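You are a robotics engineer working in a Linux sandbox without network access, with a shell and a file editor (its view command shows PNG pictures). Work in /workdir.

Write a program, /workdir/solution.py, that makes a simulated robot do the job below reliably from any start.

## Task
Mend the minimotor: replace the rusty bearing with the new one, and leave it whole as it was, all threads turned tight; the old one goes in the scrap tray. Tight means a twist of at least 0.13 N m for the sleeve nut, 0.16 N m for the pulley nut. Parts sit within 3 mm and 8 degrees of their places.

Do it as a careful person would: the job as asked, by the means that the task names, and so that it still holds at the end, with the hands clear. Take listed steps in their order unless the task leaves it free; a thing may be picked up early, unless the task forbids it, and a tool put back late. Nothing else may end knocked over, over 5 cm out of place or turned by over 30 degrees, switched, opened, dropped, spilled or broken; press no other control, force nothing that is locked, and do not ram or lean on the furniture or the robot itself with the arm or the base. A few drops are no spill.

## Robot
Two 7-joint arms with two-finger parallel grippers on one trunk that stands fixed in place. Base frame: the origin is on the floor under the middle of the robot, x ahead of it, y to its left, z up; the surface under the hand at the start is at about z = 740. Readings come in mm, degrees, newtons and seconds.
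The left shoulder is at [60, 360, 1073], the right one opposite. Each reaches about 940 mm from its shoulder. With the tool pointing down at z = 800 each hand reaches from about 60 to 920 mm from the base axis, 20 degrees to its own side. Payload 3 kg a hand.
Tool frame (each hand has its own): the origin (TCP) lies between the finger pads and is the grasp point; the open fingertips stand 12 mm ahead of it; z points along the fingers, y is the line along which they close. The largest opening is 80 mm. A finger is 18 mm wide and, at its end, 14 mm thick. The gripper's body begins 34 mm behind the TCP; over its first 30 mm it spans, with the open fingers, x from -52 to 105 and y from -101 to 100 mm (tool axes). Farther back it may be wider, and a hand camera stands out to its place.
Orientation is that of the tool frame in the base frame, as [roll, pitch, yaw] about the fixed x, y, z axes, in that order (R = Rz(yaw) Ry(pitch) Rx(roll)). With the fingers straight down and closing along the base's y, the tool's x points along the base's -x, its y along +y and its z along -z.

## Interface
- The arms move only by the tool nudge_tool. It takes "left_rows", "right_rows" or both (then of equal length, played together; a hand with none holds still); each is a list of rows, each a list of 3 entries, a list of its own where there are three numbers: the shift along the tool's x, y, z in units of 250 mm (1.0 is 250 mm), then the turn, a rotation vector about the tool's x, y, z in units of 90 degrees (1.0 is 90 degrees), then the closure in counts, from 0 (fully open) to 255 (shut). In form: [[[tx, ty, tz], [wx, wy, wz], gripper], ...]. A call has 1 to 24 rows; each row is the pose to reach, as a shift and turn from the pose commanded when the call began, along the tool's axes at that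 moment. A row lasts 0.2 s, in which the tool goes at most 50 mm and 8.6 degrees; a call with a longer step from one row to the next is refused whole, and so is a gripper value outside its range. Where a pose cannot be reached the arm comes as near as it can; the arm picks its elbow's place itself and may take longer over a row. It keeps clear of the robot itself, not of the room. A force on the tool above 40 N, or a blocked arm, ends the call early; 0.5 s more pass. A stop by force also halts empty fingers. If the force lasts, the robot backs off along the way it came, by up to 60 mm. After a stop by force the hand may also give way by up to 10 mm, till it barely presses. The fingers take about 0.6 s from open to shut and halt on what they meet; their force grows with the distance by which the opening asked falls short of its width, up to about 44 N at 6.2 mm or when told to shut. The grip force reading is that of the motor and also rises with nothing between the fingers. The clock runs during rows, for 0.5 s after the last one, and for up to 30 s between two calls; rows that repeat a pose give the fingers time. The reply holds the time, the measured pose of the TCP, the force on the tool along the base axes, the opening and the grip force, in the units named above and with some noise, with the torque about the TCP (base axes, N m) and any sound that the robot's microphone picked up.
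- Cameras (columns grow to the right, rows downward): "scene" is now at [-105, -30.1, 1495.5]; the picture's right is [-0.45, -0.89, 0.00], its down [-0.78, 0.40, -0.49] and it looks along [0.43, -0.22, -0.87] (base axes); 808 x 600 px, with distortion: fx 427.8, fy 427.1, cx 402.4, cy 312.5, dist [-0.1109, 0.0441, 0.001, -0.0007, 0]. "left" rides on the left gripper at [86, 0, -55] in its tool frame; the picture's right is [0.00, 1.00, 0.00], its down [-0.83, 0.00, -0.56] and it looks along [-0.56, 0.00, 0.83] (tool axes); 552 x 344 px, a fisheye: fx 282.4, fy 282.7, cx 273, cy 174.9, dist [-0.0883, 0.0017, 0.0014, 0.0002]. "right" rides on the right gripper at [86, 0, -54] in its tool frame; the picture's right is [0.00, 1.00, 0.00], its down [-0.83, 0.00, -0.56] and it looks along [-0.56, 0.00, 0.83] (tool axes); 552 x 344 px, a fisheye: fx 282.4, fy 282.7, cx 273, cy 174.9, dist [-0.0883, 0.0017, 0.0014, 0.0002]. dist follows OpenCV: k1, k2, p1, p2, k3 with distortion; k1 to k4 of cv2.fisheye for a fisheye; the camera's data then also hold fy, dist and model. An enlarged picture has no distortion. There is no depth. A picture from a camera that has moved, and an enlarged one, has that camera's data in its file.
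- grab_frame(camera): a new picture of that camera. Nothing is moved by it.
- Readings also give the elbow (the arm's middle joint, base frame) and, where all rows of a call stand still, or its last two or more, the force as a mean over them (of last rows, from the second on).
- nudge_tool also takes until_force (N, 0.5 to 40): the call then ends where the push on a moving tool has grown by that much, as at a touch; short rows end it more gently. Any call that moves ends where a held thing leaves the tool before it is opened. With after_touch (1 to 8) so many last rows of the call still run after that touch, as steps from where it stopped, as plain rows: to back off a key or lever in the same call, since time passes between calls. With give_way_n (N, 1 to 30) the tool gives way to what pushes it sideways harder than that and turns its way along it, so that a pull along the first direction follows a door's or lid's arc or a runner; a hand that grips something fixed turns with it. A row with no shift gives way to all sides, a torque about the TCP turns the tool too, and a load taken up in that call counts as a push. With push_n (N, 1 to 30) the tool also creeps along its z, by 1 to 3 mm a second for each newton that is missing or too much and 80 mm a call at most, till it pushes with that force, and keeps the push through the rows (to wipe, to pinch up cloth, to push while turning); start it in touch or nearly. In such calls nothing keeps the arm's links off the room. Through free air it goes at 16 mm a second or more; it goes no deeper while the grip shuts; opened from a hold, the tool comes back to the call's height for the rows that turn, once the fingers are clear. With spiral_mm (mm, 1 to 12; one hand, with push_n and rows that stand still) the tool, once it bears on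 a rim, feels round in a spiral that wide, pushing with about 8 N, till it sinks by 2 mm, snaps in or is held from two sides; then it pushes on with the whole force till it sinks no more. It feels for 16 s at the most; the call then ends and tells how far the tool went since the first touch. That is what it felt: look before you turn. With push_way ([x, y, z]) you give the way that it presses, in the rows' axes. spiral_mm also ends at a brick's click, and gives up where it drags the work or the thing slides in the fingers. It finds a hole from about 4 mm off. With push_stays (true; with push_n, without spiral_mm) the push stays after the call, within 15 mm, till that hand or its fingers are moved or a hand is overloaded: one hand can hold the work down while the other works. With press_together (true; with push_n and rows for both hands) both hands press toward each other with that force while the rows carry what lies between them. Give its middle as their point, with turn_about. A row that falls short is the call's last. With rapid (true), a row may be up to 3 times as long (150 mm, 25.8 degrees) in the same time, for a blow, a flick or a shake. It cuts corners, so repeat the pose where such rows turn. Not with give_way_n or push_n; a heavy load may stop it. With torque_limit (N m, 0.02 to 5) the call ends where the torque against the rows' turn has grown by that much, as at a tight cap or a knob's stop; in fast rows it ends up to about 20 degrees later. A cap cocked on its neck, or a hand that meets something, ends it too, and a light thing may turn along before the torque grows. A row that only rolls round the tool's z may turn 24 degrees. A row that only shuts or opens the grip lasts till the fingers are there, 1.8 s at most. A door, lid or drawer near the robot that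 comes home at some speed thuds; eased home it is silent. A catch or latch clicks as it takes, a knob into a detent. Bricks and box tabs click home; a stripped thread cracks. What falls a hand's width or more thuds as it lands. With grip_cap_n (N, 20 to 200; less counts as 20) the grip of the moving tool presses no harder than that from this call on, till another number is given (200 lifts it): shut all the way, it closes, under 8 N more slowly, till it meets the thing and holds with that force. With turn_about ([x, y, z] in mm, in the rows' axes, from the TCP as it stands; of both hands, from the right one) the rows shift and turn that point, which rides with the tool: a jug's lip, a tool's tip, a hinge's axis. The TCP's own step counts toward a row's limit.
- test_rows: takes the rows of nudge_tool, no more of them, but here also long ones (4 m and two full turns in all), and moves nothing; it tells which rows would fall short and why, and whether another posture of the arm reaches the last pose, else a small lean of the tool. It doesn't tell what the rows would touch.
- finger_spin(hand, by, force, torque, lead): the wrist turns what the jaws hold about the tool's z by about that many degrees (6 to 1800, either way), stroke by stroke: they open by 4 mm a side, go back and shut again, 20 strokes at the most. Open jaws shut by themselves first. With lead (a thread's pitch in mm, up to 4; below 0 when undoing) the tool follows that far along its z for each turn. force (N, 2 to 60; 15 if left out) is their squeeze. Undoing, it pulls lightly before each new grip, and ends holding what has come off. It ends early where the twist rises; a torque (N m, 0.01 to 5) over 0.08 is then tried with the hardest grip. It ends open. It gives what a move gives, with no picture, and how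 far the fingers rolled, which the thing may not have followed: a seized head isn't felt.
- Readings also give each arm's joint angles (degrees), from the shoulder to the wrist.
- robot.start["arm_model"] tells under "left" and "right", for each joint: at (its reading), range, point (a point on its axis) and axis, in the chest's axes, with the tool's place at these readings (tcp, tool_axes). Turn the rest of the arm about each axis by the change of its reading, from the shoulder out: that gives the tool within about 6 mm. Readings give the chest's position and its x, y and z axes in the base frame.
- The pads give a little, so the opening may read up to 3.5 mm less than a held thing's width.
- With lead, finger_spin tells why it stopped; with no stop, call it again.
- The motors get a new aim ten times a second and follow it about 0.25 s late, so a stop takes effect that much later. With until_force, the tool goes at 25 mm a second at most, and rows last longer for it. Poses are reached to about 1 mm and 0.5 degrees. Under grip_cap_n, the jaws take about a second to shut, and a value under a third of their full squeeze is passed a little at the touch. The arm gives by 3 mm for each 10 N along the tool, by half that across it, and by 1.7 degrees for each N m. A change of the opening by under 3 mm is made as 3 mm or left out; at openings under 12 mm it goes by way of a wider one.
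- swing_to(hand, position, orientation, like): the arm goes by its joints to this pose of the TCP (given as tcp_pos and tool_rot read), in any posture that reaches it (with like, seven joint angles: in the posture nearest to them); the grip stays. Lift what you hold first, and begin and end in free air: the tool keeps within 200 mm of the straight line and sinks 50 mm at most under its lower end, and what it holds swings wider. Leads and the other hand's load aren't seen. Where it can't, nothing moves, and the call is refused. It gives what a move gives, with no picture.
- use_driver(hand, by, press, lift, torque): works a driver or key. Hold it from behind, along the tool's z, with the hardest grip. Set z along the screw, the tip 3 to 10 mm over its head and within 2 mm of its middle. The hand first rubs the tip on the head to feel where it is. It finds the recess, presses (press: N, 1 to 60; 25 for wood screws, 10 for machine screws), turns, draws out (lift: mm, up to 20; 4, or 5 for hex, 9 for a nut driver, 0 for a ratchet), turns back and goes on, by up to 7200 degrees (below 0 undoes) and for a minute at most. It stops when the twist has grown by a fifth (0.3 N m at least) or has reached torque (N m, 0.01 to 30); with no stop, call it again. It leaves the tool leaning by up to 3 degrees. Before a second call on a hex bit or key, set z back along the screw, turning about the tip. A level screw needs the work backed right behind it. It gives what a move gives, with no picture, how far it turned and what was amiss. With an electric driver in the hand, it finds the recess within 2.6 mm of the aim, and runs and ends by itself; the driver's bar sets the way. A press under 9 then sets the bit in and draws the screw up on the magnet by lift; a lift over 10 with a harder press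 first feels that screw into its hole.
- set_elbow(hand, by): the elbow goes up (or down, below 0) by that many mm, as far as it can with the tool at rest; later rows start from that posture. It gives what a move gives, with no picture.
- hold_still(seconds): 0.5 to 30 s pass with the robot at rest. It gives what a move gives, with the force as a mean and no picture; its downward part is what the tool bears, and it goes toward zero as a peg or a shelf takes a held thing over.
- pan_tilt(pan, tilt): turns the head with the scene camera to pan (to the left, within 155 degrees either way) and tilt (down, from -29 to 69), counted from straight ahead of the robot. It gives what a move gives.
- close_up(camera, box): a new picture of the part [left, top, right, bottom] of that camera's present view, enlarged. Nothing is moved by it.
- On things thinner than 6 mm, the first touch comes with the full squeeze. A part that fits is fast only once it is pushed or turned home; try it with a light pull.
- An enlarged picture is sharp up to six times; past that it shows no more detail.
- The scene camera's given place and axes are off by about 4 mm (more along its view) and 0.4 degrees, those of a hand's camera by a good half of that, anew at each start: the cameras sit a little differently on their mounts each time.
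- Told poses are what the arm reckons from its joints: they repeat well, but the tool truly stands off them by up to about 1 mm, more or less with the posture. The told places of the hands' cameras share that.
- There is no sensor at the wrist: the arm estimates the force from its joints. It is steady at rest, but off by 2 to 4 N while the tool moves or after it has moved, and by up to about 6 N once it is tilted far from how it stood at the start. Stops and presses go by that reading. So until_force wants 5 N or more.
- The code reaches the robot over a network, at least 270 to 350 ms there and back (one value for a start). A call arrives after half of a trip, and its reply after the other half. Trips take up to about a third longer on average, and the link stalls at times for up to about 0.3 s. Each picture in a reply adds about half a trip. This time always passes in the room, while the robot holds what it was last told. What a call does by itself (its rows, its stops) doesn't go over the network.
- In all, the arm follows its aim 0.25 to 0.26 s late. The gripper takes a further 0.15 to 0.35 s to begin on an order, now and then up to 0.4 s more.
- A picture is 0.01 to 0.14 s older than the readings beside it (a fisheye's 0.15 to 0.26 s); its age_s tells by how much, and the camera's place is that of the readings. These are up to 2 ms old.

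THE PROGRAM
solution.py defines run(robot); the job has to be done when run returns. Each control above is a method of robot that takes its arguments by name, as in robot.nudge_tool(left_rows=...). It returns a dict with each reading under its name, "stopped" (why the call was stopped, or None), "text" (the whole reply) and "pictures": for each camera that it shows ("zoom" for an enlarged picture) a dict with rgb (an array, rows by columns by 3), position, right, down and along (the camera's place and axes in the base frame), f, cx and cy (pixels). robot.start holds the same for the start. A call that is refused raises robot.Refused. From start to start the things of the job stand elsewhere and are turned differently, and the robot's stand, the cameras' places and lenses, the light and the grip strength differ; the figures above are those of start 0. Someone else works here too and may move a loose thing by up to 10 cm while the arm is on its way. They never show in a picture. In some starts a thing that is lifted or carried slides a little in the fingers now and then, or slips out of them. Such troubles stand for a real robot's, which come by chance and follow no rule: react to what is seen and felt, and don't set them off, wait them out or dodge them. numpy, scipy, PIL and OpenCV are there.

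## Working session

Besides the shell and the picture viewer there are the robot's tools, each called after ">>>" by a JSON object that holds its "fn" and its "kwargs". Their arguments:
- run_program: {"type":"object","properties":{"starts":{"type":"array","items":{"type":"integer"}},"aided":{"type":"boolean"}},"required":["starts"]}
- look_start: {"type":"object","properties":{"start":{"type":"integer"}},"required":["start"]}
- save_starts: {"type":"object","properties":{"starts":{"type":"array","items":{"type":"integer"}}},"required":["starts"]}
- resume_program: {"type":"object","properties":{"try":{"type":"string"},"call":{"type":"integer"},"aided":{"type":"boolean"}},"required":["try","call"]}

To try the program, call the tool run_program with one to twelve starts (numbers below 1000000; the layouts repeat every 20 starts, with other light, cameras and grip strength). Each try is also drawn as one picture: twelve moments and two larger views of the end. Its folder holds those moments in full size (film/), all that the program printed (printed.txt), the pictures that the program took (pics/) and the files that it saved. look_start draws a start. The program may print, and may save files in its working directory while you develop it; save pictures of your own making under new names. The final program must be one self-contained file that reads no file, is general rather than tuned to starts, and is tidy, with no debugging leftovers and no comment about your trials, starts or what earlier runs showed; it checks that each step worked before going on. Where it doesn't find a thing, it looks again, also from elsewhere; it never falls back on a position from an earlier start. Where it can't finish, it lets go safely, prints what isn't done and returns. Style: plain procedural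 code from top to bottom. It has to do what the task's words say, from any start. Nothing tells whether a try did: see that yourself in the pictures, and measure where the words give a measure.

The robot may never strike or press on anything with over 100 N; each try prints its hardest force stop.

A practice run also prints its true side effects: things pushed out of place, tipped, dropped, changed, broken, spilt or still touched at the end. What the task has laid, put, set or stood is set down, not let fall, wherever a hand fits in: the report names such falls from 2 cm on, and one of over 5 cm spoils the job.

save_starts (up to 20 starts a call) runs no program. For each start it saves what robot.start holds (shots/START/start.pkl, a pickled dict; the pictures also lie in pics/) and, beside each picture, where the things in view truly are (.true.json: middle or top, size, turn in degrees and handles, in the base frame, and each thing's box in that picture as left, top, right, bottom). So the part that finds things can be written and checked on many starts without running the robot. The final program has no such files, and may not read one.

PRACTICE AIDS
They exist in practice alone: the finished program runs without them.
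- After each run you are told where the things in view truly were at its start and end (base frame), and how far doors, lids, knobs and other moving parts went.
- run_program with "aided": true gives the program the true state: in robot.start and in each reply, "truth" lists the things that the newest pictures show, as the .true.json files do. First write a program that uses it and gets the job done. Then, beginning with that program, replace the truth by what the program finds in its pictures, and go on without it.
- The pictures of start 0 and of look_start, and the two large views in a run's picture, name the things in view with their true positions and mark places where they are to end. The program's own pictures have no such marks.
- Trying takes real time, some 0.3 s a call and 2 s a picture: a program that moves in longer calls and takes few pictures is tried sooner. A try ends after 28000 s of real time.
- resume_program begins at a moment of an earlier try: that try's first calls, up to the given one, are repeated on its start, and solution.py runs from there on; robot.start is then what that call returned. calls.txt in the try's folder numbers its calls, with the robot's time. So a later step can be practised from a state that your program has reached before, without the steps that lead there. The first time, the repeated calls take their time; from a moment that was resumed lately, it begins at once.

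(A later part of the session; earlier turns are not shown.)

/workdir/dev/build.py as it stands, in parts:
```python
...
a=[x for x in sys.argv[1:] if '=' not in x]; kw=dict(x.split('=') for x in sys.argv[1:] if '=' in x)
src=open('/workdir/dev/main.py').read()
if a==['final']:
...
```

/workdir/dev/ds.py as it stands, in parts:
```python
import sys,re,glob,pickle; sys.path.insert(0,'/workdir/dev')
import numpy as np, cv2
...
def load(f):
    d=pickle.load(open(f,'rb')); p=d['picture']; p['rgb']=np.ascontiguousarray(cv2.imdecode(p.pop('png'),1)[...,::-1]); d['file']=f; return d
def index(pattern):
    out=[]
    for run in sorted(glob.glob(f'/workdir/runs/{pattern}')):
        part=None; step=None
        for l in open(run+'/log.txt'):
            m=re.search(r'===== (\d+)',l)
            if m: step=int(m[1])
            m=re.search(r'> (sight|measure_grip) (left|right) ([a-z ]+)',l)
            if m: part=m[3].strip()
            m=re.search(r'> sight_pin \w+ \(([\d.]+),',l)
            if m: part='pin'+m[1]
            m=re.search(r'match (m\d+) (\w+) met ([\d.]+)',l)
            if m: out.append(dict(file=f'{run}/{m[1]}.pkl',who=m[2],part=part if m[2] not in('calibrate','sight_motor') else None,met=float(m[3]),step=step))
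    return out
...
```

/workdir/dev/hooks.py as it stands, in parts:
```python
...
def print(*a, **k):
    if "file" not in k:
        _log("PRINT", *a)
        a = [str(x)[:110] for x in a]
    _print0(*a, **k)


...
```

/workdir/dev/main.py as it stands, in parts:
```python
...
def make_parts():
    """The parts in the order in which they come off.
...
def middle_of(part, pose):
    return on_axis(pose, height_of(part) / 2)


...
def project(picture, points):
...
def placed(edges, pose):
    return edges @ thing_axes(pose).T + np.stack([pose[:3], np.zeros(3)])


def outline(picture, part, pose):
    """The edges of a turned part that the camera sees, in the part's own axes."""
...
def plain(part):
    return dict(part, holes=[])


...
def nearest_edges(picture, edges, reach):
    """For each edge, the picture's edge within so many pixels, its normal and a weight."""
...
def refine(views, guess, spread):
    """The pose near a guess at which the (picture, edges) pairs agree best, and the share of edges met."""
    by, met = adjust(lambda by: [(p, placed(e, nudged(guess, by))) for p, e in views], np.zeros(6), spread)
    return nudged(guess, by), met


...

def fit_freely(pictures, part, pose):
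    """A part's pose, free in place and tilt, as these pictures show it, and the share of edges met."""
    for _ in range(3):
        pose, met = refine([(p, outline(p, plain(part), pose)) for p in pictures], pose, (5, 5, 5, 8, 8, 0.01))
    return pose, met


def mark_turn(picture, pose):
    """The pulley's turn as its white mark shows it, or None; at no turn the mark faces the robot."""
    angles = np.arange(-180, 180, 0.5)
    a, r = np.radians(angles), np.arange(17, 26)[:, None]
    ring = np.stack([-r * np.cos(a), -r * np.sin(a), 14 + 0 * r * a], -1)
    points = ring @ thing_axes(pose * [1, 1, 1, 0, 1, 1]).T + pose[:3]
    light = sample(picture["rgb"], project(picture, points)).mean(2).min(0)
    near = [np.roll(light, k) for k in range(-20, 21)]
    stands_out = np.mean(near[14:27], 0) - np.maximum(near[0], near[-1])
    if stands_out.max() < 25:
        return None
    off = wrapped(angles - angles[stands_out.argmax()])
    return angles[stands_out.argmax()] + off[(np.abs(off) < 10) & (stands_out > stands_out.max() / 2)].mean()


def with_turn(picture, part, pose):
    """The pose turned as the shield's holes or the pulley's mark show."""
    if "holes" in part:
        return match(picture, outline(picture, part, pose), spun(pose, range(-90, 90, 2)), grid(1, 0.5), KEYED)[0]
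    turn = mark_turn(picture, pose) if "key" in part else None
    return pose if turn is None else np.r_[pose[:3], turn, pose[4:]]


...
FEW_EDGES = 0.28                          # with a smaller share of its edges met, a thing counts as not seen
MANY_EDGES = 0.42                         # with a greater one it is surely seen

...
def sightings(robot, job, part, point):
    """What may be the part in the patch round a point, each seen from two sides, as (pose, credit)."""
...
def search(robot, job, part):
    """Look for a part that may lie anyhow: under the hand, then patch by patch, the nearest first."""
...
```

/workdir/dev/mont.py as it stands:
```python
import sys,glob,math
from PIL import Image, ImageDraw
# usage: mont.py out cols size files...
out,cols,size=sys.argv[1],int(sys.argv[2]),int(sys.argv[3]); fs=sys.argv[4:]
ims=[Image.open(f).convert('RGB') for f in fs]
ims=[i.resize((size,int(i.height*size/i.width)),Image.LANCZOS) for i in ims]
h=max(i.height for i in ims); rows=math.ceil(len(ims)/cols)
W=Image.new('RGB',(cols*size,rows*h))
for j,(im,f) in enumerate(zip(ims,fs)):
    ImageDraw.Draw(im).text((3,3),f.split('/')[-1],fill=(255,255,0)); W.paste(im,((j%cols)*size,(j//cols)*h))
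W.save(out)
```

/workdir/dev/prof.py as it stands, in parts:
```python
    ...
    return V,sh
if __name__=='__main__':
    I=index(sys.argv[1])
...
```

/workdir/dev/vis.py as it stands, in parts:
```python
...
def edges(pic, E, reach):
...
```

>>> {"fn": "run_program", "kwargs": {"starts": [1,2,4,14,19,21], "aided": true}}

```text
start 1: the program ran to its end; ended at 542 s after 273 calls; force stops 0; side effects: none; picture: runs/029_start1/film.png
truly, at the start (base frame, mm): end shield middle [505.0, 45.0, 871.0], turned -90.0 degrees; drive pulley middle [505.0, 45.0, 911.0], turned -90.0 degrees; new bearing middle [430.0, -131.0, 763.0], turned 150.0 degrees; sleeve nut middle [505.0, 90.0, 885.0], turned -90.0 degrees; sleeve nut middle [505.0, 0.0, 885.0], turned -90.0 degrees; pulley nut middle [505.0, 45.0, 931.0], turned -90.0 degrees; rebuild scrap top [538.0, -117.0, 761.0], turned -175.0 degrees; scrap tray middle [538.0, -117.0, 768.0], turned -175.0 degrees; minimotor leaflet middle [799.0, -124.0, 873.0], turned -85.0 degrees; minimotor body middle [517.0, 45.0, 846.0], turned -90.0 degrees
truly, at the end (base frame, mm): end shield middle [505.0, 44.0, 871.0], turned -90.0 degrees; shaft collar middle [529.0, 285.0, 763.0], turned -90.0 degrees; drive pulley middle [469.0, 324.0, 769.0], turned -90.0 degrees; new bearing middle [430.0, -131.0, 763.0], turned 150.0 degrees; sleeve nut middle [474.0, 250.0, 773.0], turned 34.0 degrees; sleeve nut middle [469.0, 190.0, 773.0], turned 26.0 degrees; pulley nut middle [604.0, 294.0, 764.0], turned 134.0 degrees; rebuild scrap top [538.0, -117.0, 761.0], turned -175.0 degrees; scrap tray middle [538.0, -117.0, 768.0], turned -175.0 degrees
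Stopped: the left hand doesn't reach [366. -92. 987.]. Not done: take off the end shield, look at the rusty be
calls 273 clock 541.6

start 2: the program ran to its end; ended at 809 s after 485 calls; force stops 0; side effects: none; picture: runs/029_start2/film.png
truly, at the start (base frame, mm): end shield middle [505.0, -5.0, 871.0], turned -90.0 degrees; drive pulley middle [505.0, -5.0, 911.0], turned -90.0 degrees; new bearing middle [416.0, -241.0, 763.0], turned 54.0 degrees; sleeve nut middle [505.0, 40.0, 885.0], turned -90.0 degrees; sleeve nut middle [505.0, -50.0, 885.0], turned -90.0 degrees; pulley nut middle [505.0, -5.0, 931.0], turned -90.0 degrees; rebuild scrap top [526.0, -187.0, 761.0], turned -178.0 degrees; scrap tray middle [526.0, -187.0, 768.0], turned -178.0 degrees; minimotor body middle [517.0, -5.0, 846.0], turned -90.0 degrees; minimotor leaflet middle [765.0, -208.0, 873.0], turned -91.0 degrees
truly, at the end (base frame, mm): end shield middle [505.0, -4.0, 871.0], turned -91.0 degrees; shaft collar middle [529.0, 237.0, 763.0], turned -90.0 degrees; drive pulley middle [469.0, 275.0, 769.0], turned -90.0 degrees; new bearing middle [416.0, -241.0, 763.0], turned 54.0 degrees; sleeve nut middle [474.0, 201.0, 773.0], turned 44.0 degrees; sleeve nut middle [469.0, 140.0, 773.0], turned 46.0 degrees; pulley nut middle [604.0, 246.0, 764.0], turned 153.0 degrees; rebuild scrap top [526.0, -187.0, 761.0], turned -178.0 degrees; scrap tray middle [526.0, -187.0, 768.0], turned -178.0 degrees
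the pulley slipped out; trying again
the pulley slipped out; trying again
the pulley slipped out; trying again
the collar slipped out; trying again
Stopped: there is no room for the hand at the end shield. Not done: take off the end shield, look at the rusty
calls 485 clock 809.2

start 4: the program ran to its end; ended at 1218 s after 595 calls; force stops 1, the hardest at 40 N; side effects: none; picture: runs/029_start4/film.png
truly, at the start (base frame, mm): end shield middle [455.0, 195.0, 871.0], turned -90.0 degrees; drive pulley middle [455.0, 195.0, 911.0], turned -90.0 degrees; new bearing middle [498.0, 68.0, 763.0], turned -71.0 degrees; sleeve nut middle [455.0, 240.0, 885.0], turned -90.0 degrees; sleeve nut middle [455.0, 150.0, 885.0], turned -90.0 degrees; pulley nut middle [455.0, 195.0, 931.0], turned -90.0 degrees; rebuild scrap top [450.0, -60.0, 761.0], turned -90.0 degrees
truly, at the end (base frame, mm): end shield middle [455.0, 194.0, 871.0], turned -91.0 degrees; drive pulley middle [455.0, 194.0, 911.0], turned -91.0 degrees; new bearing middle [455.0, 194.0, 871.0], turned -87.0 degrees; sleeve nut middle [455.0, 239.0, 885.0], turned 6.0 degrees; sleeve nut middle [454.0, 149.0, 885.0], turned -26.0 degrees; pulley nut middle [455.0, 194.0, 931.0], turned 135.0 degrees; rusty bearing middle [450.0, -61.0, 767.0], turned 60.0 degrees; rebuild scrap top [450.0, -60.0, 761.0], turned -90.0 degrees; scrap tray middle [450.0, -60.0, 768.0], turned -90.0 degrees; crumpled work shirt middle [679.0, 682.0, 786.0], its own corners (two of the hem, then the upper outer ends) [[636.0, 583.0, 742.0], [655.0, 615.0, 741.0], [719.0, 585.0, 771.0], [705.0, 586.0, 744.0]], the middle of its top edge [700.0, 740.0, 819.0], 13% lying open
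the right sleeve nut slipped out; trying again
the pulley slipped out; trying again
The minimotor has its new bearing and is whole again.
calls 595 clock 1218.3

start 14: the program ran to its end; ended at 958 s after 607 calls; force stops 0; side effects: none; picture: runs/029_start14/film.png
truly, at the start (base frame, mm): end shield middle [455.0, 95.0, 871.0], turned -90.0 degrees; drive pulley middle [455.0, 95.0, 911.0], turned -90.0 degrees; new bearing middle [332.0, 28.0, 763.0], turned -90.0 degrees; sleeve nut middle [455.0, 140.0, 885.0], turned -90.0 degrees; sleeve nut middle [455.0, 50.0, 885.0], turned -90.0 degrees; pulley nut middle [455.0, 95.0, 931.0], turned -90.0 degrees; rebuild scrap top [370.0, -131.0, 761.0], turned 24.0 degrees; minimotor leaflet middle [735.0, -84.0, 873.0], turned -90.0 degrees
truly, at the end (base frame, mm): end shield middle [454.0, 96.0, 871.0], turned -89.0 degrees; shaft collar middle [480.0, 336.0, 763.0], turned -104.0 degrees; drive pulley middle [418.0, 375.0, 769.0], turned -90.0 degrees; new bearing middle [332.0, 28.0, 763.0], turned -90.0 degrees; sleeve nut middle [425.0, 301.0, 773.0], turned 43.0 degrees; sleeve nut middle [420.0, 240.0, 773.0], turned 28.0 degrees; pulley nut middle [554.0, 345.0, 764.0], turned 136.0 degrees; rebuild scrap top [370.0, -131.0, 761.0], turned 24.0 degrees; scrap tray middle [370.0, -131.0, 768.0], turned 24.0 degrees; crumpled work shirt middle [678.0, 582.0, 786.0], its own corners (two of the hem, then the upper outer ends) [[636.0, 484.0, 742.0], [654.0, 515.0, 741.0], [718.0, 485.0, 771.0], [704.0, 486.0, 744.0]], the middle of its top edge [700.0, 640.0, 819.0], 13% lying open; minimotor leaflet middle [735.0, -84.0, 873.0], turned -90.0 degrees
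the collar slipped out; trying again
Stopped: there is no room for the hand at the end shield. Not done: take off the end shield, look at the rusty
calls 607 clock 957.7

start 19: the program ran to its end; ended at 660 s after 392 calls; force stops 0; side effects: none; picture: runs/029_start19/film.png
truly, at the start (base frame, mm): end shield middle [455.0, -5.0, 871.0], turned -90.0 degrees; drive pulley middle [455.0, -5.0, 911.0], turned -90.0 degrees; new bearing middle [335.0, -192.0, 763.0], turned 120.0 degrees; sleeve nut middle [455.0, 40.0, 885.0], turned -90.0 degrees; sleeve nut middle [455.0, -50.0, 885.0], turned -90.0 degrees; pulley nut middle [455.0, -5.0, 931.0], turned -90.0 degrees; rebuild scrap top [476.0, -144.0, 761.0], turned -179.0 degrees; minimotor leaflet middle [703.0, -164.0, 873.0], turned -91.0 degrees; minimotor body middle [467.0, -5.0, 846.0], turned -90.0 degrees; bearing kit board middle [445.0, -5.0, 763.0], turned -90.0 degrees
truly, at the end (base frame, mm): end shield middle [455.0, -5.0, 871.0], turned -90.0 degrees; shaft collar middle [480.0, 237.0, 763.0], turned -90.0 degrees; drive pulley middle [419.0, 274.0, 769.0], turned -89.0 degrees; new bearing middle [335.0, -192.0, 763.0], turned 120.0 degrees; sleeve nut middle [425.0, 199.0, 773.0], turned 47.0 degrees; sleeve nut middle [420.0, 139.0, 773.0], turned 45.0 degrees; pulley nut middle [555.0, 244.0, 764.0], turned 137.0 degrees; rebuild scrap top [476.0, -144.0, 761.0], turned -179.0 degrees; scrap tray middle [476.0, -144.0, 768.0], turned -179.0 degrees; minimotor leaflet middle [703.0, -164.0, 873.0], turned -91.0 degrees; crumpled work shirt middle [679.0, 482.0, 786.0], its own corners (two of the hem, then the upper outer ends) [[636.0, 383.0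, 742.0], [655.0, 415.0, 741.0], [719.0, 385.0, 771.0], [705.0, 386.0, 744.0]], the middle of its top edge [700.0, 540.0, 819.0], 13% lying open
Stopped: there is no room for the hand at the end shield. Not done: take off the end shield, look at the rusty
calls 392 clock 660.3

start 21: the program ran to its end; ended at 1186 s after 578 calls; force stops 0; side effects: none; picture: runs/029_start21/film.png
truly, at the start (base frame, mm): end shield middle [505.0, 45.0, 871.0], turned -90.0 degrees; drive pulley middle [505.0, 45.0, 911.0], turned -90.0 degrees; new bearing middle [430.0, -131.0, 763.0], turned 150.0 degrees; sleeve nut middle [505.0, 90.0, 885.0], turned -90.0 degrees; sleeve nut middle [505.0, 0.0, 885.0], turned -90.0 degrees; pulley nut middle [505.0, 45.0, 931.0], turned -90.0 degrees; rebuild scrap top [538.0, -117.0, 761.0], turned -175.0 degrees; scrap tray middle [538.0, -117.0, 768.0], turned -175.0 degrees; minimotor leaflet middle [799.0, -124.0, 873.0], turned -85.0 degrees; minimotor body middle [517.0, 45.0, 846.0], turned -90.0 degrees; crumpled work shirt middle [729.0, 532.0, 786.0], its own corners (two of the hem, then the upper outer ends) [[686.0, 434.0, 742.0], [704.0, 465.0, 741.0], [768.0, 435.0, 771.0], [754.0, 436.0, 744.0]], the middle of its top edge [750.0, 590.0, 819.0], 13% lying open
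truly, at the end (base frame, mm): end shield middle [505.0, 44.0, 871.0], turned -89.0 degrees; drive pulley middle [506.0, 44.0, 911.0], turned -89.0 degrees; new bearing middle [506.0, 44.0, 871.0], turned 151.0 degrees; sleeve nut middle [505.0, 89.0, 885.0], turned -22.0 degrees; sleeve nut middle [506.0, -1.0, 885.0], turned 20.0 degrees; pulley nut middle [506.0, 44.0, 931.0], turned 134.0 degrees; rusty bearing middle [546.0, -114.0, 767.0], turned -28.0 degrees; rebuild scrap top [539.0, -117.0, 761.0], turned -175.0 degrees; scrap tray middle [539.0, -117.0, 768.0], turned -175.0 degrees
the pulley slipped out; trying again
the right sleeve nut slipped out; trying again
The minimotor has its new bearing and is whole again.
calls 578 clock 1186.0
```

```bash
cd /workdir; for s in 1 19; do n=$(grep "===== 6" runs/029_start$s/log.txt | awk '{print $1}'); python3 dev/lg.py 029_start$s $n $((n+40)) 0 | cut -c1-230 | head -24; echo; done; grep -h "sight met" runs/029_start*/log.txt | awk '{print $7}' | sort -n | tr '\n' ' '
```

```text
187 441.6 m033 sight met 0.65 pose [469.13 188.91 756.97 0.56 0. 35.47] off [-0.1 0.21 -0.03 0. 0. 35.47]
187 441.6 ===== 6 take off the end shield
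192 450.4 m034 sight met 0.35 pose [505.31 43.41 855.03 0.16 0. -82.3] off [0.36 -0.32 0.02 -0. 0. -82.3]
197 455.2 view m035 slant 0 rel [0. 0. 125.] [('end shield' [505.0 44.0 871.0] -90.0 [112.0 112.0 32.0])]
200 458.4 view m036 slant 28 rel [0.54 -1.22 114.84] [('end shield' [505.0 44.0 871.0] -90.0 [112.0 112.0 32.0])]
200 458.4 m037 with_turn met 0.26 pose [506.3 42.51 874.25 103.17 177.22 -165.52] off [-0.01 -0.07 -0.01 0.02 -0. -0.]
200 458.4 m038 with_turn met 0.34 pose [506.65 42.61 874.24 115.17 177.22 -165.52] off [0.36 0.1 -0.01 12. -0. 0.]
200 458.4 SIGHTING s036 end shield credit 0.26 pose [506.65 42.61 874.24 115.17 177.22 -165.52] middle [505.9 42.41 858.26]
203 461.8 view m039 slant 0 rel [0. 0. 150.] [('end shield' [505.0 44.0 871.0] -90.0 [112.0 112.0 32.0])]
214 471.1 view m040 slant 28 rel [62.01 8.37 153.29] [('end shield' [505.0 44.0 871.0] -90.0 [112.0 112.0 32.0])]
214 471.1 m041 with_turn met 0.12 pose [582.39 51.55 910.51 79.49 111.32 -179.8] off [-1.68 -0.14 0.01 81.35 -0. 0.]
214 471.1 m042 with_turn met 0.26 pose [582.17 51.47 910.51 18.36 111.32 -179.8] off [-0.21 -0.08 -0.01 -61.13 0. -0.]
214 471.1 SIGHTING s040 end shield credit 0.25 pose [582.17 51.47 910.51 18.36 111.32 -179.8] middle [567.27 51.42 904.69]
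217 474.6 view m043 slant 0 rel [0. 0. 175.] [('end shield' [505.0 44.0 871.0] -90.0 [112.0 112.0 32.0])]
220 480.6 view m044 slant 28 rel [10.05 -73.5 180.71] [('end shield' [505.0 44.0 871.0] -90.0 [112.0 112.0 32.0])]
220 480.6 m045 with_turn met 0.16 pose [530.57 -32.91 929.67 92.75 84.01 -175.14] off [-0. 0.21 -0. 62.46 0. -0.]
220 480.6 m046 with_turn met 0.27 pose [530.59 -33.08 929.68 92.07 84.01 -175.14] off [0.02 -0.17 0.01 -0.69 -0. 0.]
220 480.6 SIGHTING s044 end shield credit 0.27 pose [530.59 -33.08 929.68 92.07 84.01 -175.14] middle [514.73 -34.42 931.35]
223 485.4 view m047 slant 0 rel [-69.8 -70.2 0.] [('end shield' [505.0 44.0 871.0] -90.0 [112.0 112.0 32.0])]

186 455.3 m033 sight met 0.68 pose [420.44 140.04 756.88 0.07 0. -177.52] off [-0.4 -0.15 -0.12 -0. 0. -177.52]
186 455.3 ===== 6 take off the end shield
191 464.6 m034 sight met 0.34 pose [455.48 -3.49 855.03 0.07 0. 155.69] off [0.15 0.58 0.06 -0. 0. 155.69]
196 469.8 view m035 slant 0 rel [0. 0. 125.] [('end shield' [455.0 -5.0 871.0] -90.0 [112.0 112.0 32.0])]
201 478.1 view m036 slant 28 rel [0.58 0.56 114.95] [('end shield' [455.0 -5.0 871.0] -90.0 [112.0 112.0 32.0])]
201 478.1 m037 with_turn met 0.19 pose [456.71 -4.69 876.3 6.1 175.49 146.02] off [0.1 -0.2 -0.04 -0. -0. -0.]
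201 478.1 m038 with_turn met 0.32 pose [456.53 -4.19 876.3 68.1 175.49 146.02] off [-0.18 0.5 -0. 62. 0. 0.]
201 478.1 SIGHTING s036 end shield credit 0.25 pose [456.53 -4.19 876.3 68.1 175.49 146.02] middle [455.49 -3.49 860.35]
204 483.0 view m039 slant 28 rel [94.69 -23.43 123.09] [('end shield' [455.0 -5.0 871.0] -90.0 [112.0 112.0 32.0])]
204 483.0 m040 with_turn met 0.12 pose [537.92 -29.23 906.73 16.87 110.71 -179.95] off [-0.8 -0.59 -0.03 9.01 -0. 0.]
204 483.0 m041 with_turn met 0.34 pose [538.74 -30.86 906.73 -47.1 110.71 -179.95] off [0.82 -1.63 0. -63.97 0. 0.]
204 483.0 SIGHTING s039 end shield credit 0.26 pose [538.74 -30.86 906.73 -47.1 110.71 -179.95] middle [523.78 -30.87 901.07]
207 486.9 view m042 slant 28 rel [72.37 -70.54 133.72] [('end shield' [455.0 -5.0 871.0] -90.0 [112.0 112.0 32.0])]
207 486.9 m043 with_turn met 0.11 pose [526.04 -65.96 893.57 97.48 65.84 -0.68] off [0.12 -0.89 -0. -66.06 0. 0.]
207 486.9 m044 with_turn met 0.65 pose [525.92 -65.7 893.58 142.58 65.84 -0.68] off [-0.12 0.26 0.01 45.11 -0. -0.]
207 486.9 SIGHTING s042 end shield credit 0.27 pose [525.92 -65.7 893.58 142.58 65.84 -0.68] middle [540.52 -65.87 900.13]
210 491.2 view m045 slant 0 rel [0. 0. 150.] [('end shield' [455.0 -5.0 871.0] -90.0 [112.0 112.0 32.0])]
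213 494.8 view m046 slant 28 rel [81.77 -57.96 147.44] [('end shield' [455.0 -5.0 871.0] -90.0 [112.0 112.0 32.0])]
213 494.8 m047 with_turn met 0.15 pose [540.21 -69.05 896.04 83.69 110.92 -179.96] off [-1.21 -1.5 -0.02 65.31 -0. 0.]
213 494.8 m048 with_turn met 0.38 pose [541.43 -70.4 896.04 43.51 110.92 -179.96] off [1.22 -1.35 0.01 -40.18 -0. 0.]
213 494.8 SIGHTING s046 end shield credit 0.29 pose [541.43 -70.4 896.04 43.51 110.92 -179.96] middle [526.49 -70.41 890.33]
216 498.6 view m049 slant 0 rel [0. 0. 175.] [('end shield' [455.0 -5.0 871.0] -90.0 [112.0 112.0 32.0])]
219 502.0 view m050 slant 28 rel [56.36 -8.31 170.64] [('end shield' [455.0 -5.0 871.0] -90.0 [112.0 112.0 32.0])]
219 502.0 m051 with_turn met 0.16 pose [522.98 -14.55 944.52 -70.41 111.11 -179.94] off [0.66 -1.17 0.03 -74.46 -0. 0.]

0.06 0.31 0.34 0.35 0.35 0.35 0.36 0.36 0.37 0.37 0.38 0.40 0.43 0.43 0.44 0.44 0.45 0.47 0.47 0.48 0.48 0.49 0.49 0.49 0.49 0.50 0.51 0.51 0.52 0.52 0.53 0.53 0.54 0.54 0.55 0.56 0.57 0.57 0.57 0.57 0.57 0.57 0.58 0.58 0.59 0.59 0.59 0.60 0.60 0.60 0.60 0.61 0.61 0.61 0.61 0.62 0.62 0.62 0.62 0.62 0.62 0.63 0.63 0.63 0.63 0.63 0.63 0.63 0.63 0.64 0.64 0.64 0.65 0.65 0.65 0.66 0.66 0.66 0.67 0.67 0.67 0.67 0.68 0.68 0.68 0.69 0.69 0.70 0.70 0.70 0.71 0.71 0.71 0.72 0.72 0.72 0.73 0.74 0.75 0.76 0.76 0.77 0.78 0.78 0.78 0.79 0.82 0.82 0.85 0.85 
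```

```bash
cd /workdir; r=runs/029_start1; python3 dev/mont.py view/a.png 4 450 $r/m034.jpg $r/m035.jpg $r/m036.jpg $r/s036_035.jpg $r/m039.jpg $r/s040_039.jpg $r/s040_040.jpg $r/s044_044.jpg
```

```text
(no output)
```

View /workdir/view/a.png

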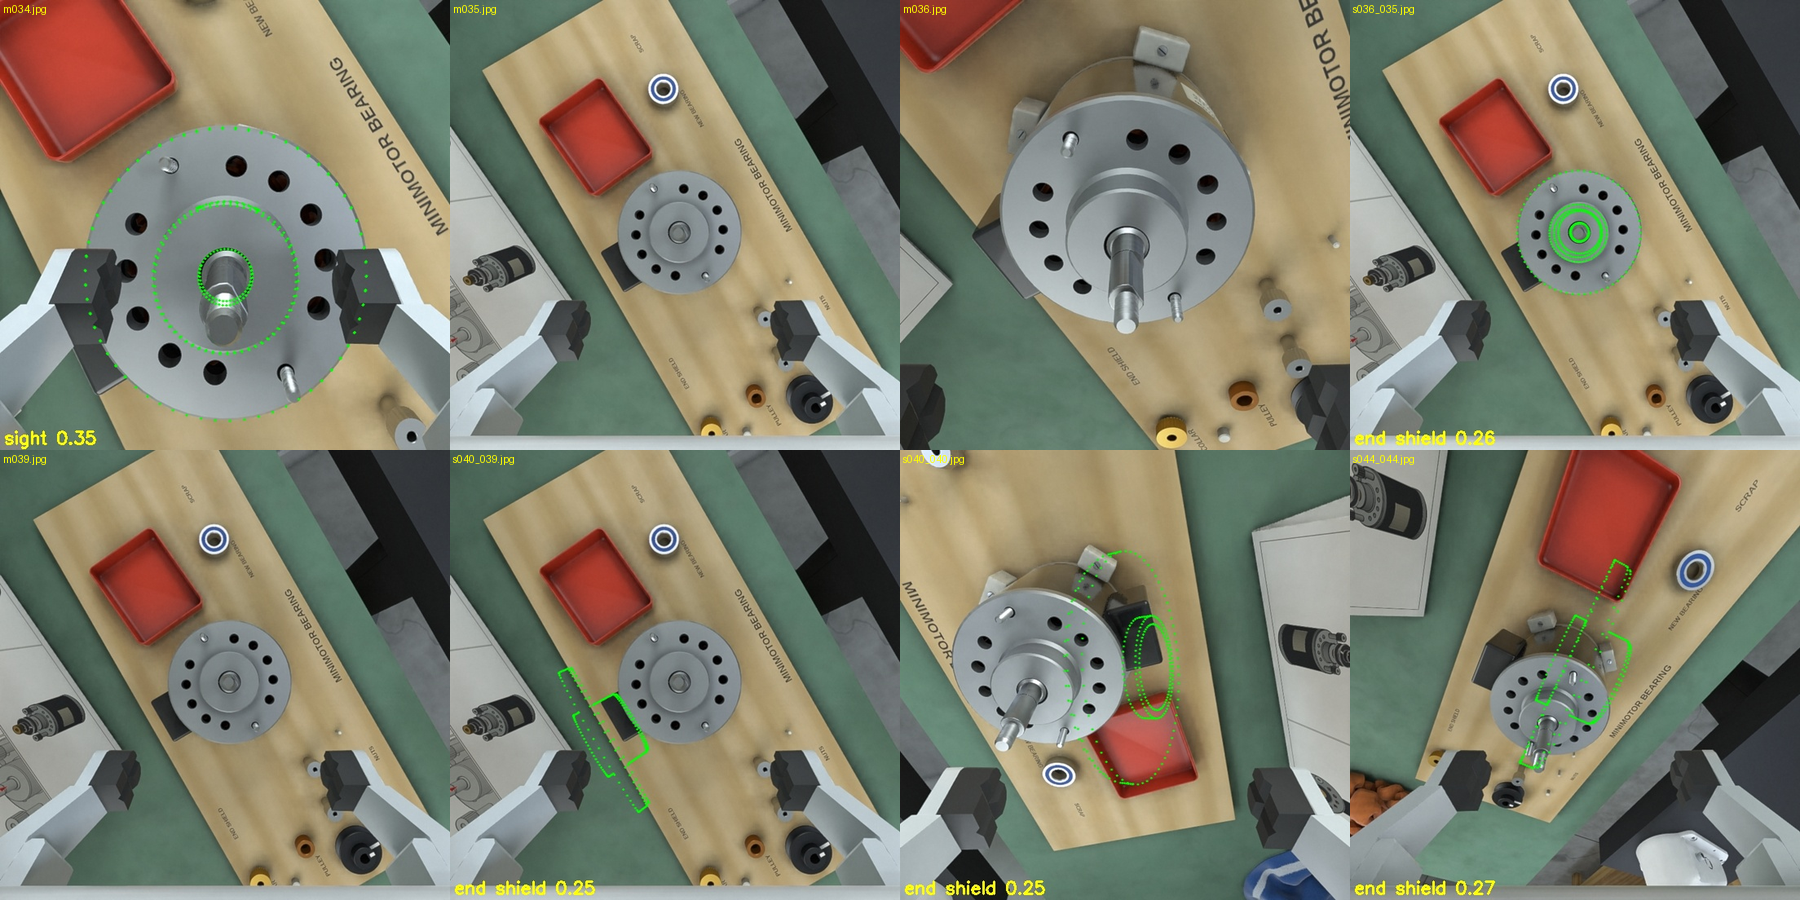

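```bash
cd /workdir; for s in 2 4 14 21; do echo "== $s"; grep -E "PRINT|SIGHTING|view m|=====  ?6 " runs/029_start$s/log.txt | awk '/===== 6/ && (S==2||S==14){exit} {print}' S=$s | sed -E 's/ +/ /g; s/, \[[0-9., ]+\]\)/)/g' | cut -c1-190; done
```

```text
== 2
 83 189.3 PRINT the pulley slipped out; trying again
 89 197.1 view m023 slant 0 rel [ 0. 0. 125.] [('drive pulley', [505.0, -4.0, 911.0], -88.0)]
 92 203.1 view m024 slant 28 rel [ 0.84 1.35 143.57] [('drive pulley', [505.0, -4.0, 911.0], -88.0)]
 92 203.1 SIGHTING s024 pulley credit 0.29 pose [504.77 -3.13 914.18 -47.5 178.13 67.44] middle [504.92 -2.77 902.28] cpu 1.6
 95 206.7 view m025 slant 0 rel [ 0. 0. 150.] [('drive pulley', [505.0, -4.0, 911.0], -88.0)]
 98 210.4 view m026 slant 28 rel [ 0.56 0.8 143.45] [('drive pulley', [505.0, -4.0, 911.0], -88.0)]
 98 210.4 SIGHTING s026 pulley credit 0.55 pose [504.74 -3.17 899.22 2. 0. 0. ] middle [504.74 -3.17 911.12] cpu 1.6
 110 231.9 PRINT the pulley slipped out; trying again
 116 239.5 view m028 slant 0 rel [ 0. 0. 125.] [('drive pulley', [505.0, -4.0, 911.0], -97.0)]
 121 247.8 view m029 slant 28 rel [ 0.58 0.05 143.44] [('drive pulley', [505.0, -4.0, 911.0], -97.0)]
 121 247.8 SIGHTING s029 pulley credit 0.37 pose [503.5 -3.24 898.32 -6.5 5.85 9.25] middle [504.69 -3.04 910.16] cpu 1.6
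 124 251.5 view m030 slant 0 rel [ 0. 0. 150.] [('drive pulley', [505.0, -4.0, 911.0], -97.0)]
 127 256.1 view m031 slant 28 rel [ 0.34 0.9 143.33] [('drive pulley', [505.0, -4.0, 911.0], -97.0)]
 127 256.1 SIGHTING s031 pulley credit 0.53 pose [504.2 -3.24 899.2 -7.25 0. 0. ] middle [504.2 -3.24 911.1 ] cpu 1.7
 141 282.8 PRINT the pulley slipped out; trying again
 148 292.1 view m033 slant 0 rel [-35.15 280.15 0. ] [('drive pulley', [468.0, 276.0, 769.0], -98.0)]
 151 297.0 view m034 slant 28 rel [-36.97 281.62 0.17] [('drive pulley', [468.0, 276.0, 769.0], -98.0)]
 151 297.0 SIGHTING s034 pulley credit 0.47 pose [467.61 277.74 757.14 -8.5 0. 0. ] middle [467.61 277.74 769.04] cpu 1.4
 181 345.5 PRINT the collar slipped out; trying again
 188 354.4 view m039 slant 0 rel [ 0. 0. 125.] [('shaft collar', [505.0, -4.0, 893.0], -90.0)]
 191 358.0 view m040 slant 28 rel [ 0.06 0.96 134.47] [('shaft collar', [505.0, -4.0, 893.0], -90.0)]
 191 358.0 SIGHTING s040 collar credit 0.65 pose [504.68 -3.2 886.99 0. 0. 0. ] middle [504.68 -3.2 892.99] cpu 1.4
== 4
 186 453.4 ===== 6 take off the end shield
 252 548.5 view m043 slant 0 rel [ -4.65 -257.32 0. ] [('new bearing', [498.0, 68.0, 763.0], -70.0)]
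 255 552.0 view m044 slant 28 rel [ -72.87 -260.95 3.38] [('new bearing', [498.0, 68.0, 763.0], -70.0)]
 255 552.0 SIGHTING s044 new bearing credit 0.37 pose [383.7 -67.3 802.12 179.52 101.42 -0.05] middle [389.58 -67.3 800.93] cpu 1.5
 258 555.0 view m045 slant 28 rel [ -72.98 -243.49 2.62] [('new bearing', [498.0, 68.0, 763.0], -70.0)]
 258 555.0 SIGHTING s045 new bearing credit 0.37 pose [ 381.33 -49.51 790.18 -177.61 101.45 -0.15] middle [387.21 -49.52 788.99] cpu 2.3
 261 557.8 view m046 slant 28 rel [ -73.35 -276.18 1. ] [('new bearing', [498.0, 68.0, 763.0], -70.0)]
 261 557.8 SIGHTING s046 new bearing credit 0.36 pose [381.41 -82.31 790.73 177.08 101.49 0.07] middle [387.29 -82.31 789.53] cpu 3.1
 264 561.1 view m047 slant 28 rel [ -4.99 -254.99 8.47] [('new bearing', [498.0, 68.0, 763.0], -70.0)]
 264 561.1 SIGHTING s047 new bearing credit 0.15 pose [ 451.52 -54.77 772.7 62.35 44.76 -109.99] middle [450.08 -58.75 776.96] cpu 4.0
 267 564.7 view m048 slant 0 rel [ -70.1 -209.97 0. ] [('new bearing', [498.0, 68.0, 763.0], -70.0)]
 270 568.6 view m049 slant 28 rel [ 11.47 -305.36 -0.71] [('new bearing', [498.0, 68.0, 763.0], -70.0)]
 270 568.6 SIGHTING s049 new bearing credit 0.32 pose [ 460.53 -108.86 791.54 -103.52 105.11 90.11] middle [ 460.52 -103.07 789.97] cpu 1.5
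 273 571.5 view m050 slant 28 rel [ -0.3 -305.19 -0.04] [('new bearing', [498.0, 68.0, 763.0], -70.0)]
 273 571.5 SIGHTING s050 new bearing credit 0.06 pose [ 451.17 -100.55 787.08 93.44 32.1 -115.24] middle [ 449.82 -103.44 792.16] cpu 2.2
 276 574.7 view m051 slant 28 rel [ -56.36 -282.74 -1.35] [('new bearing', [498.0, 68.0, 763.0], -70.0)]
 276 574.7 SIGHTING s051 new bearing credit 0.00 pose [391.97 -86.14 762.34 168.19 87.42 0.26] middle [397.96 -86.12 762.61] cpu 3.0
 279 577.8 view m052 slant 28 rel [ -2.45 -257.02 3.8 ] [('new bearing', [498.0, 68.0, 763.0], -70.0)]
 279 577.8 SIGHTING s052 new bearing credit 0.09 pose [453.5 -62.76 777.84 -14.42 59.7 159.86] middle [448.64 -60.98 780.87] cpu 3.7
 282 581.6 view m053 slant 0 rel [ 69.9 -210.03 0. ] [('new bearing', [498.0, 68.0, 763.0], -70.0)]
 285 585.4 view m054 slant 28 rel [ 130.97 -274.6 -0.84] [('new bearing', [498.0, 68.0, 763.0], -70.0)]
 285 585.4 SIGHTING s054 new bearing credit 0.36 pose [ 590. -78.35 763.87 10.64 99.6 -179.98] middle [584.08 -78.35 762.86] cpu 1.4
 288 588.1 view m055 slant 28 rel [ 130.94 -251.62 -0.54] [('new bearing', [498.0, 68.0, 763.0], -70.0)]
 288 588.1 SIGHTING s055 new bearing credit 0.36 pose [589.97 -56.47 764.11 6.6 99.62 179.88] middle [584.06 -56.46 763.11] cpu 2.2
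 291 591.9 view m056 slant 28 rel [ -8.18 -256.38 2.84] [('new bearing', [498.0, 68.0, 763.0], -70.0)]
 291 591.9 SIGHTING s056 new bearing credit 0.00 pose [447.33 -61.55 759.93 0.37 10.95 45.65] middle [448.13 -60.74 765.82] cpu 2.9
 294 595.5 view m057 slant 28 rel [ 41.86 -123.18 0.1 ] [('new bearing', [498.0, 68.0, 763.0], -70.0)]
 294 595.5 SIGHTING s057 new bearing credit 0.65 pose [497.3 68.62 756.84 0. 0. 0. ] middle [497.3 68.62 762.84] cpu 3.7
 355 707.4 PRINT the right sleeve nut slipped out; trying again
 361 714.5 view m072 slant 0 rel [-34.75 146.18 0. ] [('sleeve nut', [426.0, 401.0, 773.0], 45.0), ('sleeve nut', [420.0, 341.0, 773.0], 16.0)]
 364 718.5 view m073 slant 28 rel [-28.02 210.97 10.09] [('sleeve nut', [426.0, 401.0, 773.0], 45.0), ('sleeve nut', [420.0, 341.0, 773.0], 16.0)]
 364 718.5 SIGHTING s073 right sleeve nut credit 0.30 pose [425. 397.08 807.12 -79.16 167.88 80.57] middle [425.55 400.39 791.48] cpu 1.4
 367 721.5 view m074 slant 28 rel [-34.39 145.87 10.32] [('sleeve nut', [426.0, 401.0, 773.0], 45.0), ('sleeve nut', [420.0, 341.0, 773.0], 16.0)]
 367 721.5 SIGHTING s074 right sleeve nut credit 0.48 pose [419.12 340.58 757.12 0. 0. 0. ] middle [419.12 340.58 773.12] cpu 2.2
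 512 1050.6 PRINT the pulley slipped out; trying again
 519 1059.3 view m093 slant 0 rel [-35.35 279.38 0. ] [('drive pulley', [419.0, 474.0, 769.0], -89.0)]
 522 1064.2 view m094 slant 28 rel [-34.65 279.47 0.73] [('drive pulley', [419.0, 474.0, 769.0], -89.0)]
 522 1064.2 SIGHTING s094 pulley credit 0.46 pose [419.22 473.95 757.29 0.25 0. 0. ] middle [419.22 473.95 769.19] cpu 1.6
 592 1212.1 PRINT The minimotor has its new bearing and is whole again.
== 14
 105 228.3 PRINT the collar slipped out; trying again
 112 238.7 view m026 slant 0 rel [ 0. 0. 125.] [('shaft collar', [454.0, 95.0, 893.0], -103.0)]
 115 244.2 view m027 slant 28 rel [ -0.61 -0.2 135.32] [('shaft collar', [454.0, 95.0, 893.0], -103.0)]
 115 244.2 SIGHTING s027 collar credit 0.47 pose [452.9 94.76 886.16 0. 0. 0. ] middle [452.9 94.76 892.16] cpu 1.4
 141 286.9 view m031 slant 0 rel [ 25.63 240.33 0. ] [('shaft collar', [480.0, 336.0, 763.0], -104.0)]
 144 290.4 view m032 slant 28 rel [ 24.55 240.83 8.27] [('shaft collar', [480.0, 336.0, 763.0], -104.0)]
 144 290.4 SIGHTING s032 collar credit 0.64 pose [478.05 335.28 756.83 0. 0. 0. ] middle [478.05 335.28 762.83] cpu 1.2
== 21
 87 187.6 PRINT the pulley slipped out; trying again
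 93 194.4 view m023 slant 0 rel [-28.35 225.6 0. ] [('drive pulley', [478.0, 248.0, 769.0], -90.0)]
 96 198.9 view m024 slant 28 rel [-26.76 202.71 -0.3 ] [('drive pulley', [478.0, 248.0, 769.0], -90.0)]
 96 198.9 SIGHTING s024 pulley credit 0.57 pose [479.27 247.75 756.78 0.5 0. 0. ] middle [479.27 247.75 768.68] cpu 1.4
 209 484.4 ===== 6 take off the end shield
 267 568.7 view m046 slant 0 rel [ 37.95 -159. 0. ] [('new bearing', [430.0, -131.0, 763.0], 150.0)]
 270 574.0 view m047 slant 28 rel [ 39.04 -160.14 8.29] [('new bearing', [430.0, -131.0, 763.0], 150.0)]
 270 574.0 SIGHTING s047 new bearing credit 0.13 pose [ 551.62 -117.54 778.31 -13.26 51.36 170.14] middle [ 547. -116.74 782.06] cpu 1.5
 273 577.2 view m048 slant 28 rel [ 93.22 -179.63 -3.33] [('new bearing', [430.0, -131.0, 763.0], 150.0)]
 273 577.2 SIGHTING s048 new bearing credit 0.29 pose [ 587.54 -134.18 782.14 -178.63 79.53 5.43] middle [ 593.41 -133.62 783.23] cpu 2.4
 276 580.7 view m049 slant 0 rel [ 70.33 -209.89 0. ] [('new bearing', [430.0, -131.0, 763.0], 150.0)]
 279 584.5 view m050 slant 28 rel [ 131.1 -245.99 -0.35] [('new bearing', [430.0, -131.0, 763.0], 150.0)]
 279 584.5 SIGHTING s050 new bearing credit 0.38 pose [ 641.52 -200.24 765.66 5.85 99.52 179.98] middle [ 635.6 -200.24 764.67] cpu 1.6
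 282 587.4 view m051 slant 28 rel [ 131.08 -269.8 -0.4 ] [('new bearing', [430.0, -131.0, 763.0], 150.0)]
 282 587.4 SIGHTING s051 new bearing credit 0.38 pose [ 641.49 -222.75 765.68 9.59 99.54 179.93] middle [ 635.57 -222.74 764.69] cpu 2.4
 285 591.0 view m052 slant 28 rel [ 39.53 -158.81 6.03] [('new bearing', [430.0, -131.0, 763.0], 150.0)]
 285 591.0 SIGHTING s052 new bearing credit 0.00 pose [ 546.01 -115.8 761.52 0. 0. 0. ] middle [ 546.01 -115.8 767.52] cpu 3.1
 288 594.1 view m053 slant 28 rel [ -11.4 -203.22 -0.67] [('new bearing', [430.0, -131.0, 763.0], 150.0)]
 288 594.1 SIGHTING s053 new bearing credit 0.26 pose [ 496.21 -160.36 785.98 -171.45 104.71 5.39] middle [ 501.99 -159.81 784.45] cpu 3.9
 291 598.3 view m054 slant 0 rel [ 70.11 -69.89 0. ] [('new bearing', [430.0, -131.0, 763.0], 150.0)]
 294 601.9 view m055 slant 28 rel [ 38.82 -163.69 3.13] [('new bearing', [430.0, -131.0, 763.0], 150.0)]
 294 601.9 SIGHTING s055 new bearing credit 0.00 pose [ 545.13 -118.52 761.79 -0.25 11.49 71.72] middle [ 545.5 -117.38 767.67] cpu 1.4
 297 605.5 view m056 slant 0 rel [ -69.67 -210.11 0. ] [('new bearing', [430.0, -131.0, 763.0], 150.0)]
 300 609.1 view m057 slant 28 rel [ -75.07 -176.21 2.48] [('new bearing', [430.0, -131.0, 763.0], 150.0)]
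 300 609.1 SIGHTING s057 new bearing credit 0.56 pose [ 430.61 -131.98 755.92 0. 0. 0. ] middle [ 430.61 -131.98 761.92] cpu 1.4
 358 715.4 PRINT the right sleeve nut slipped out; trying again
 365 724.4 view m071 slant 0 rel [-35.85 144.7 0. ] [('sleeve nut', [475.0, 250.0, 773.0], 16.0), ('sleeve nut', [469.0, 191.0, 773.0], 45.0)]
 368 728.4 view m072 slant 28 rel [-29.82 209.47 9.54] [('sleeve nut', [475.0, 250.0, 773.0], 16.0), ('sleeve nut', [469.0, 191.0, 773.0], 45.0)]
 368 728.4 SIGHTING s072 right sleeve nut credit 0.34 pose [475.95 245.68 806.56 -59.92 168.35 90.16] middle [475.94 248.91 790.89] cpu 1.4
 371 731.2 view m073 slant 28 rel [-35.53 145.47 10.55] [('sleeve nut', [475.0, 250.0, 773.0], 16.0), ('sleeve nut', [469.0, 191.0, 773.0], 45.0)]
 371 731.2 SIGHTING s073 right sleeve nut credit 0.69 pose [470.46 189.96 757.58 0. 0. 0. ] middle [470.46 189.96 773.58] cpu 2.2
 575 1179.8 PRINT The minimotor has its new bearing and is whole again.
```

```bash
cd /workdir; python3 - <<'EOF'
s=open('dev/main.py').read()
old=s[s.index('def fit_freely('):s.index('def mark_turn(')]
new='''def agreement(picture, edges):
    """The share of edges met in the direction in which it is least, so that a straight line counts for nothing."""
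    pixels, normals, weights = nearest_edges(picture, edges, 3)
    met = normals[(np.linalg.norm(pixels - project(picture, edges[:, 0]), axis=1) < 0.8) & (weights > 0)]
    return np.linalg.eigvals(np.linalg.solve(normals.T @ normals + np.eye(2), met.T @ met)).real.min()


def fit_freely(pictures, part, pose):
    """A part's pose, free in place and tilt, as these pictures show it, and how well they agree with it."""
    for model in (plain(part), plain(part), part, part):
        if model.get("holes"):
            pose = with_turn(pictures[0], part, pose)
        views = [(picture, outline(picture, model, pose)) for picture in pictures]
        pose, _ = refine(views, pose, (5, 5, 5, 8, 8, 3 if model.get("holes") else 0.01))
    return pose, np.mean([agreement(picture, placed(edges, pose)) for picture, edges in views])


'''
s=s.replace(old,new)
open('dev/main.py','w').write(s)
EOF
cat > dev/sv.py <<'EOF'
# offline replay of recorded search views: sv.py 'RUNGLOB' [verbose]
import sys,time; sys.path.insert(0,'/workdir/dev')
from ds import *
def groups(pattern):
    for run in sorted(glob.glob(f'/workdir/runs/{pattern}')):
        cur=None
        for l in open(run+'/log.txt'):
            m=re.search(r'view (m\d+) slant (\d+)',l)
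            if not m: continue
            if m[2]=='0':
                if cur: yield cur
                cur=[f'{run}/{m[1]}.pkl']
            elif cur: cur.append(f'{run}/{m[1]}.pkl')
        if cur: yield cur
def job_of(d):
    parts=M.make_parts()
    for n,a in d['ats'].items(): parts[n]['at']=a
    return dict(parts=parts,board=d['board'],tray=d['tray'])
def truths(ds):
    key=ds[0]['part'].replace('left ','').replace('right ','')
    return [np.array(x['centre']) for d in ds for x in (d['truth'] or []) if 'centre' in x and x['name'].endswith(key)]
def replay(files):
    ds=[load(f) for f in files]; job=job_of(ds[0]); part=job['parts'][ds[0]['part']]; asked=[]
    def view(robot,job,part,point,slant,radius):
        if not slant: return ds[0]['picture']
        near=[d for d in ds[1:] if np.linalg.norm((d['point'][:3]-point[:3])[:2])<15]
        asked.append((point,bool(near)))
        return min(near,key=lambda d:np.linalg.norm(d['point'][:3]-point[:3]))['picture'] if near else None
    M.view_from_above=view
    return ds,job,part,list(M.sightings(None,job,part,ds[0]['point'])),asked
if __name__=='__main__':
    for files in groups(sys.argv[1]):
        if len(sys.argv)>2 and not re.search(sys.argv[2],load(files[0])['part']): continue
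        t=time.time(); ds,job,part,out,asked=replay(files); T=truths(ds)
        err=lambda p:min([np.linalg.norm(c-p) for c in T],default=99)
        inview=min([np.linalg.norm(c[:2]-ds[0]['point'][:2]) for c in T],default=999)
        print(files[0][14:-4],part['name'],f'in {inview:.0f} z{ds[0]["point"][2]-757:.0f}',' | '.join(f'{"T" if err(M.middle_of(part,p))<3 else "f"} {m:.2f} e{err(M.middle_of(part,p)):.1f} t{p[4]:.0f}' for p,m in out),
              'unseen',[f'{err(p):.0f}' for p,ok in asked if not ok],f'{time.time()-t:.1f}s',flush=True)
EOF
sed -i 's/^MANY_EDGES = 0.42 /MANY_EDGES = 0.20 /' dev/main.py; python3 dev/sv.py '029_*' 'nut|pulley|collar|bearing'
```

```text
029_start14/m026 collar in 1 z125 T 0.38 e1.4 t0 unseen ['94', '93', '83'] 1.6s
029_start14/m031 collar in 1 z0 T 0.57 e2.1 t0 unseen [] 1.5s
029_start2/m023 pulley in 0 z125 T 0.37 e1.2 t0 unseen ['75', '94'] 1.7s
029_start2/m025 pulley in 0 z150 T 0.44 e0.9 t0 unseen [] 1.8s
029_start2/m028 pulley in 0 z125 T 0.33 e1.2 t0 unseen ['74', '93'] 1.8s
029_start2/m030 pulley in 0 z150 T 0.46 e1.1 t0 unseen [] 1.9s
029_start2/m033 pulley in 2 z0 T 0.43 e1.8 t0 | f 0.00 e19.8 t153 unseen [] 2.6s
029_start2/m039 collar in 0 z125 T 0.59 e0.9 t0 unseen ['95', '93'] 1.6s
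029_start21/m023 pulley in 22 z0 T 0.51 e1.3 t0 | f 0.00 e11.8 t174 | f 0.10 e19.6 t56 unseen [] 3.4s
029_start21/m046 new bearing in 115 z0 f 0.11 e118.4 t48 unseen ['77'] 1.6s
029_start21/m049 new bearing in 150 z0 f 0.00 e117.1 t0 | f 0.13 e81.3 t105 unseen [] 2.6s
029_start21/m054 new bearing in 180 z0 f 0.00 e116.4 t11 unseen ['168', '203'] 1.6s
029_start21/m056 new bearing in 35 z0 T 0.50 e1.6 t0 unseen ['82', '148', '96'] 1.6s
029_start21/m071 right sleeve nut in 2 z0 f 0.37 e18.0 t168 | T 0.58 e1.9 t0 unseen ['101'] 2.2s
029_start4/m043 new bearing in 139 z0 f 0.00 e137.4 t0 | f 0.06 e163.6 t101 unseen [] 2.5s
029_start4/m048 new bearing in 141 z0 f 0.12 e137.7 t52 | f 0.00 e182.2 t92 unseen [] 2.5s
029_start4/m053 new bearing in 87 z0 f 0.00 e138.2 t13 | T 0.60 e1.0 t0 unseen [] 2.5s
029_start4/m072 right sleeve nut in 1 z0 f 0.31 e18.5 t168 | T 0.38 e1.0 t0 unseen ['98'] 2.2s
029_start4/m093 pulley in 0 z0 T 0.43 e0.3 t0 unseen [] 1.7s
```

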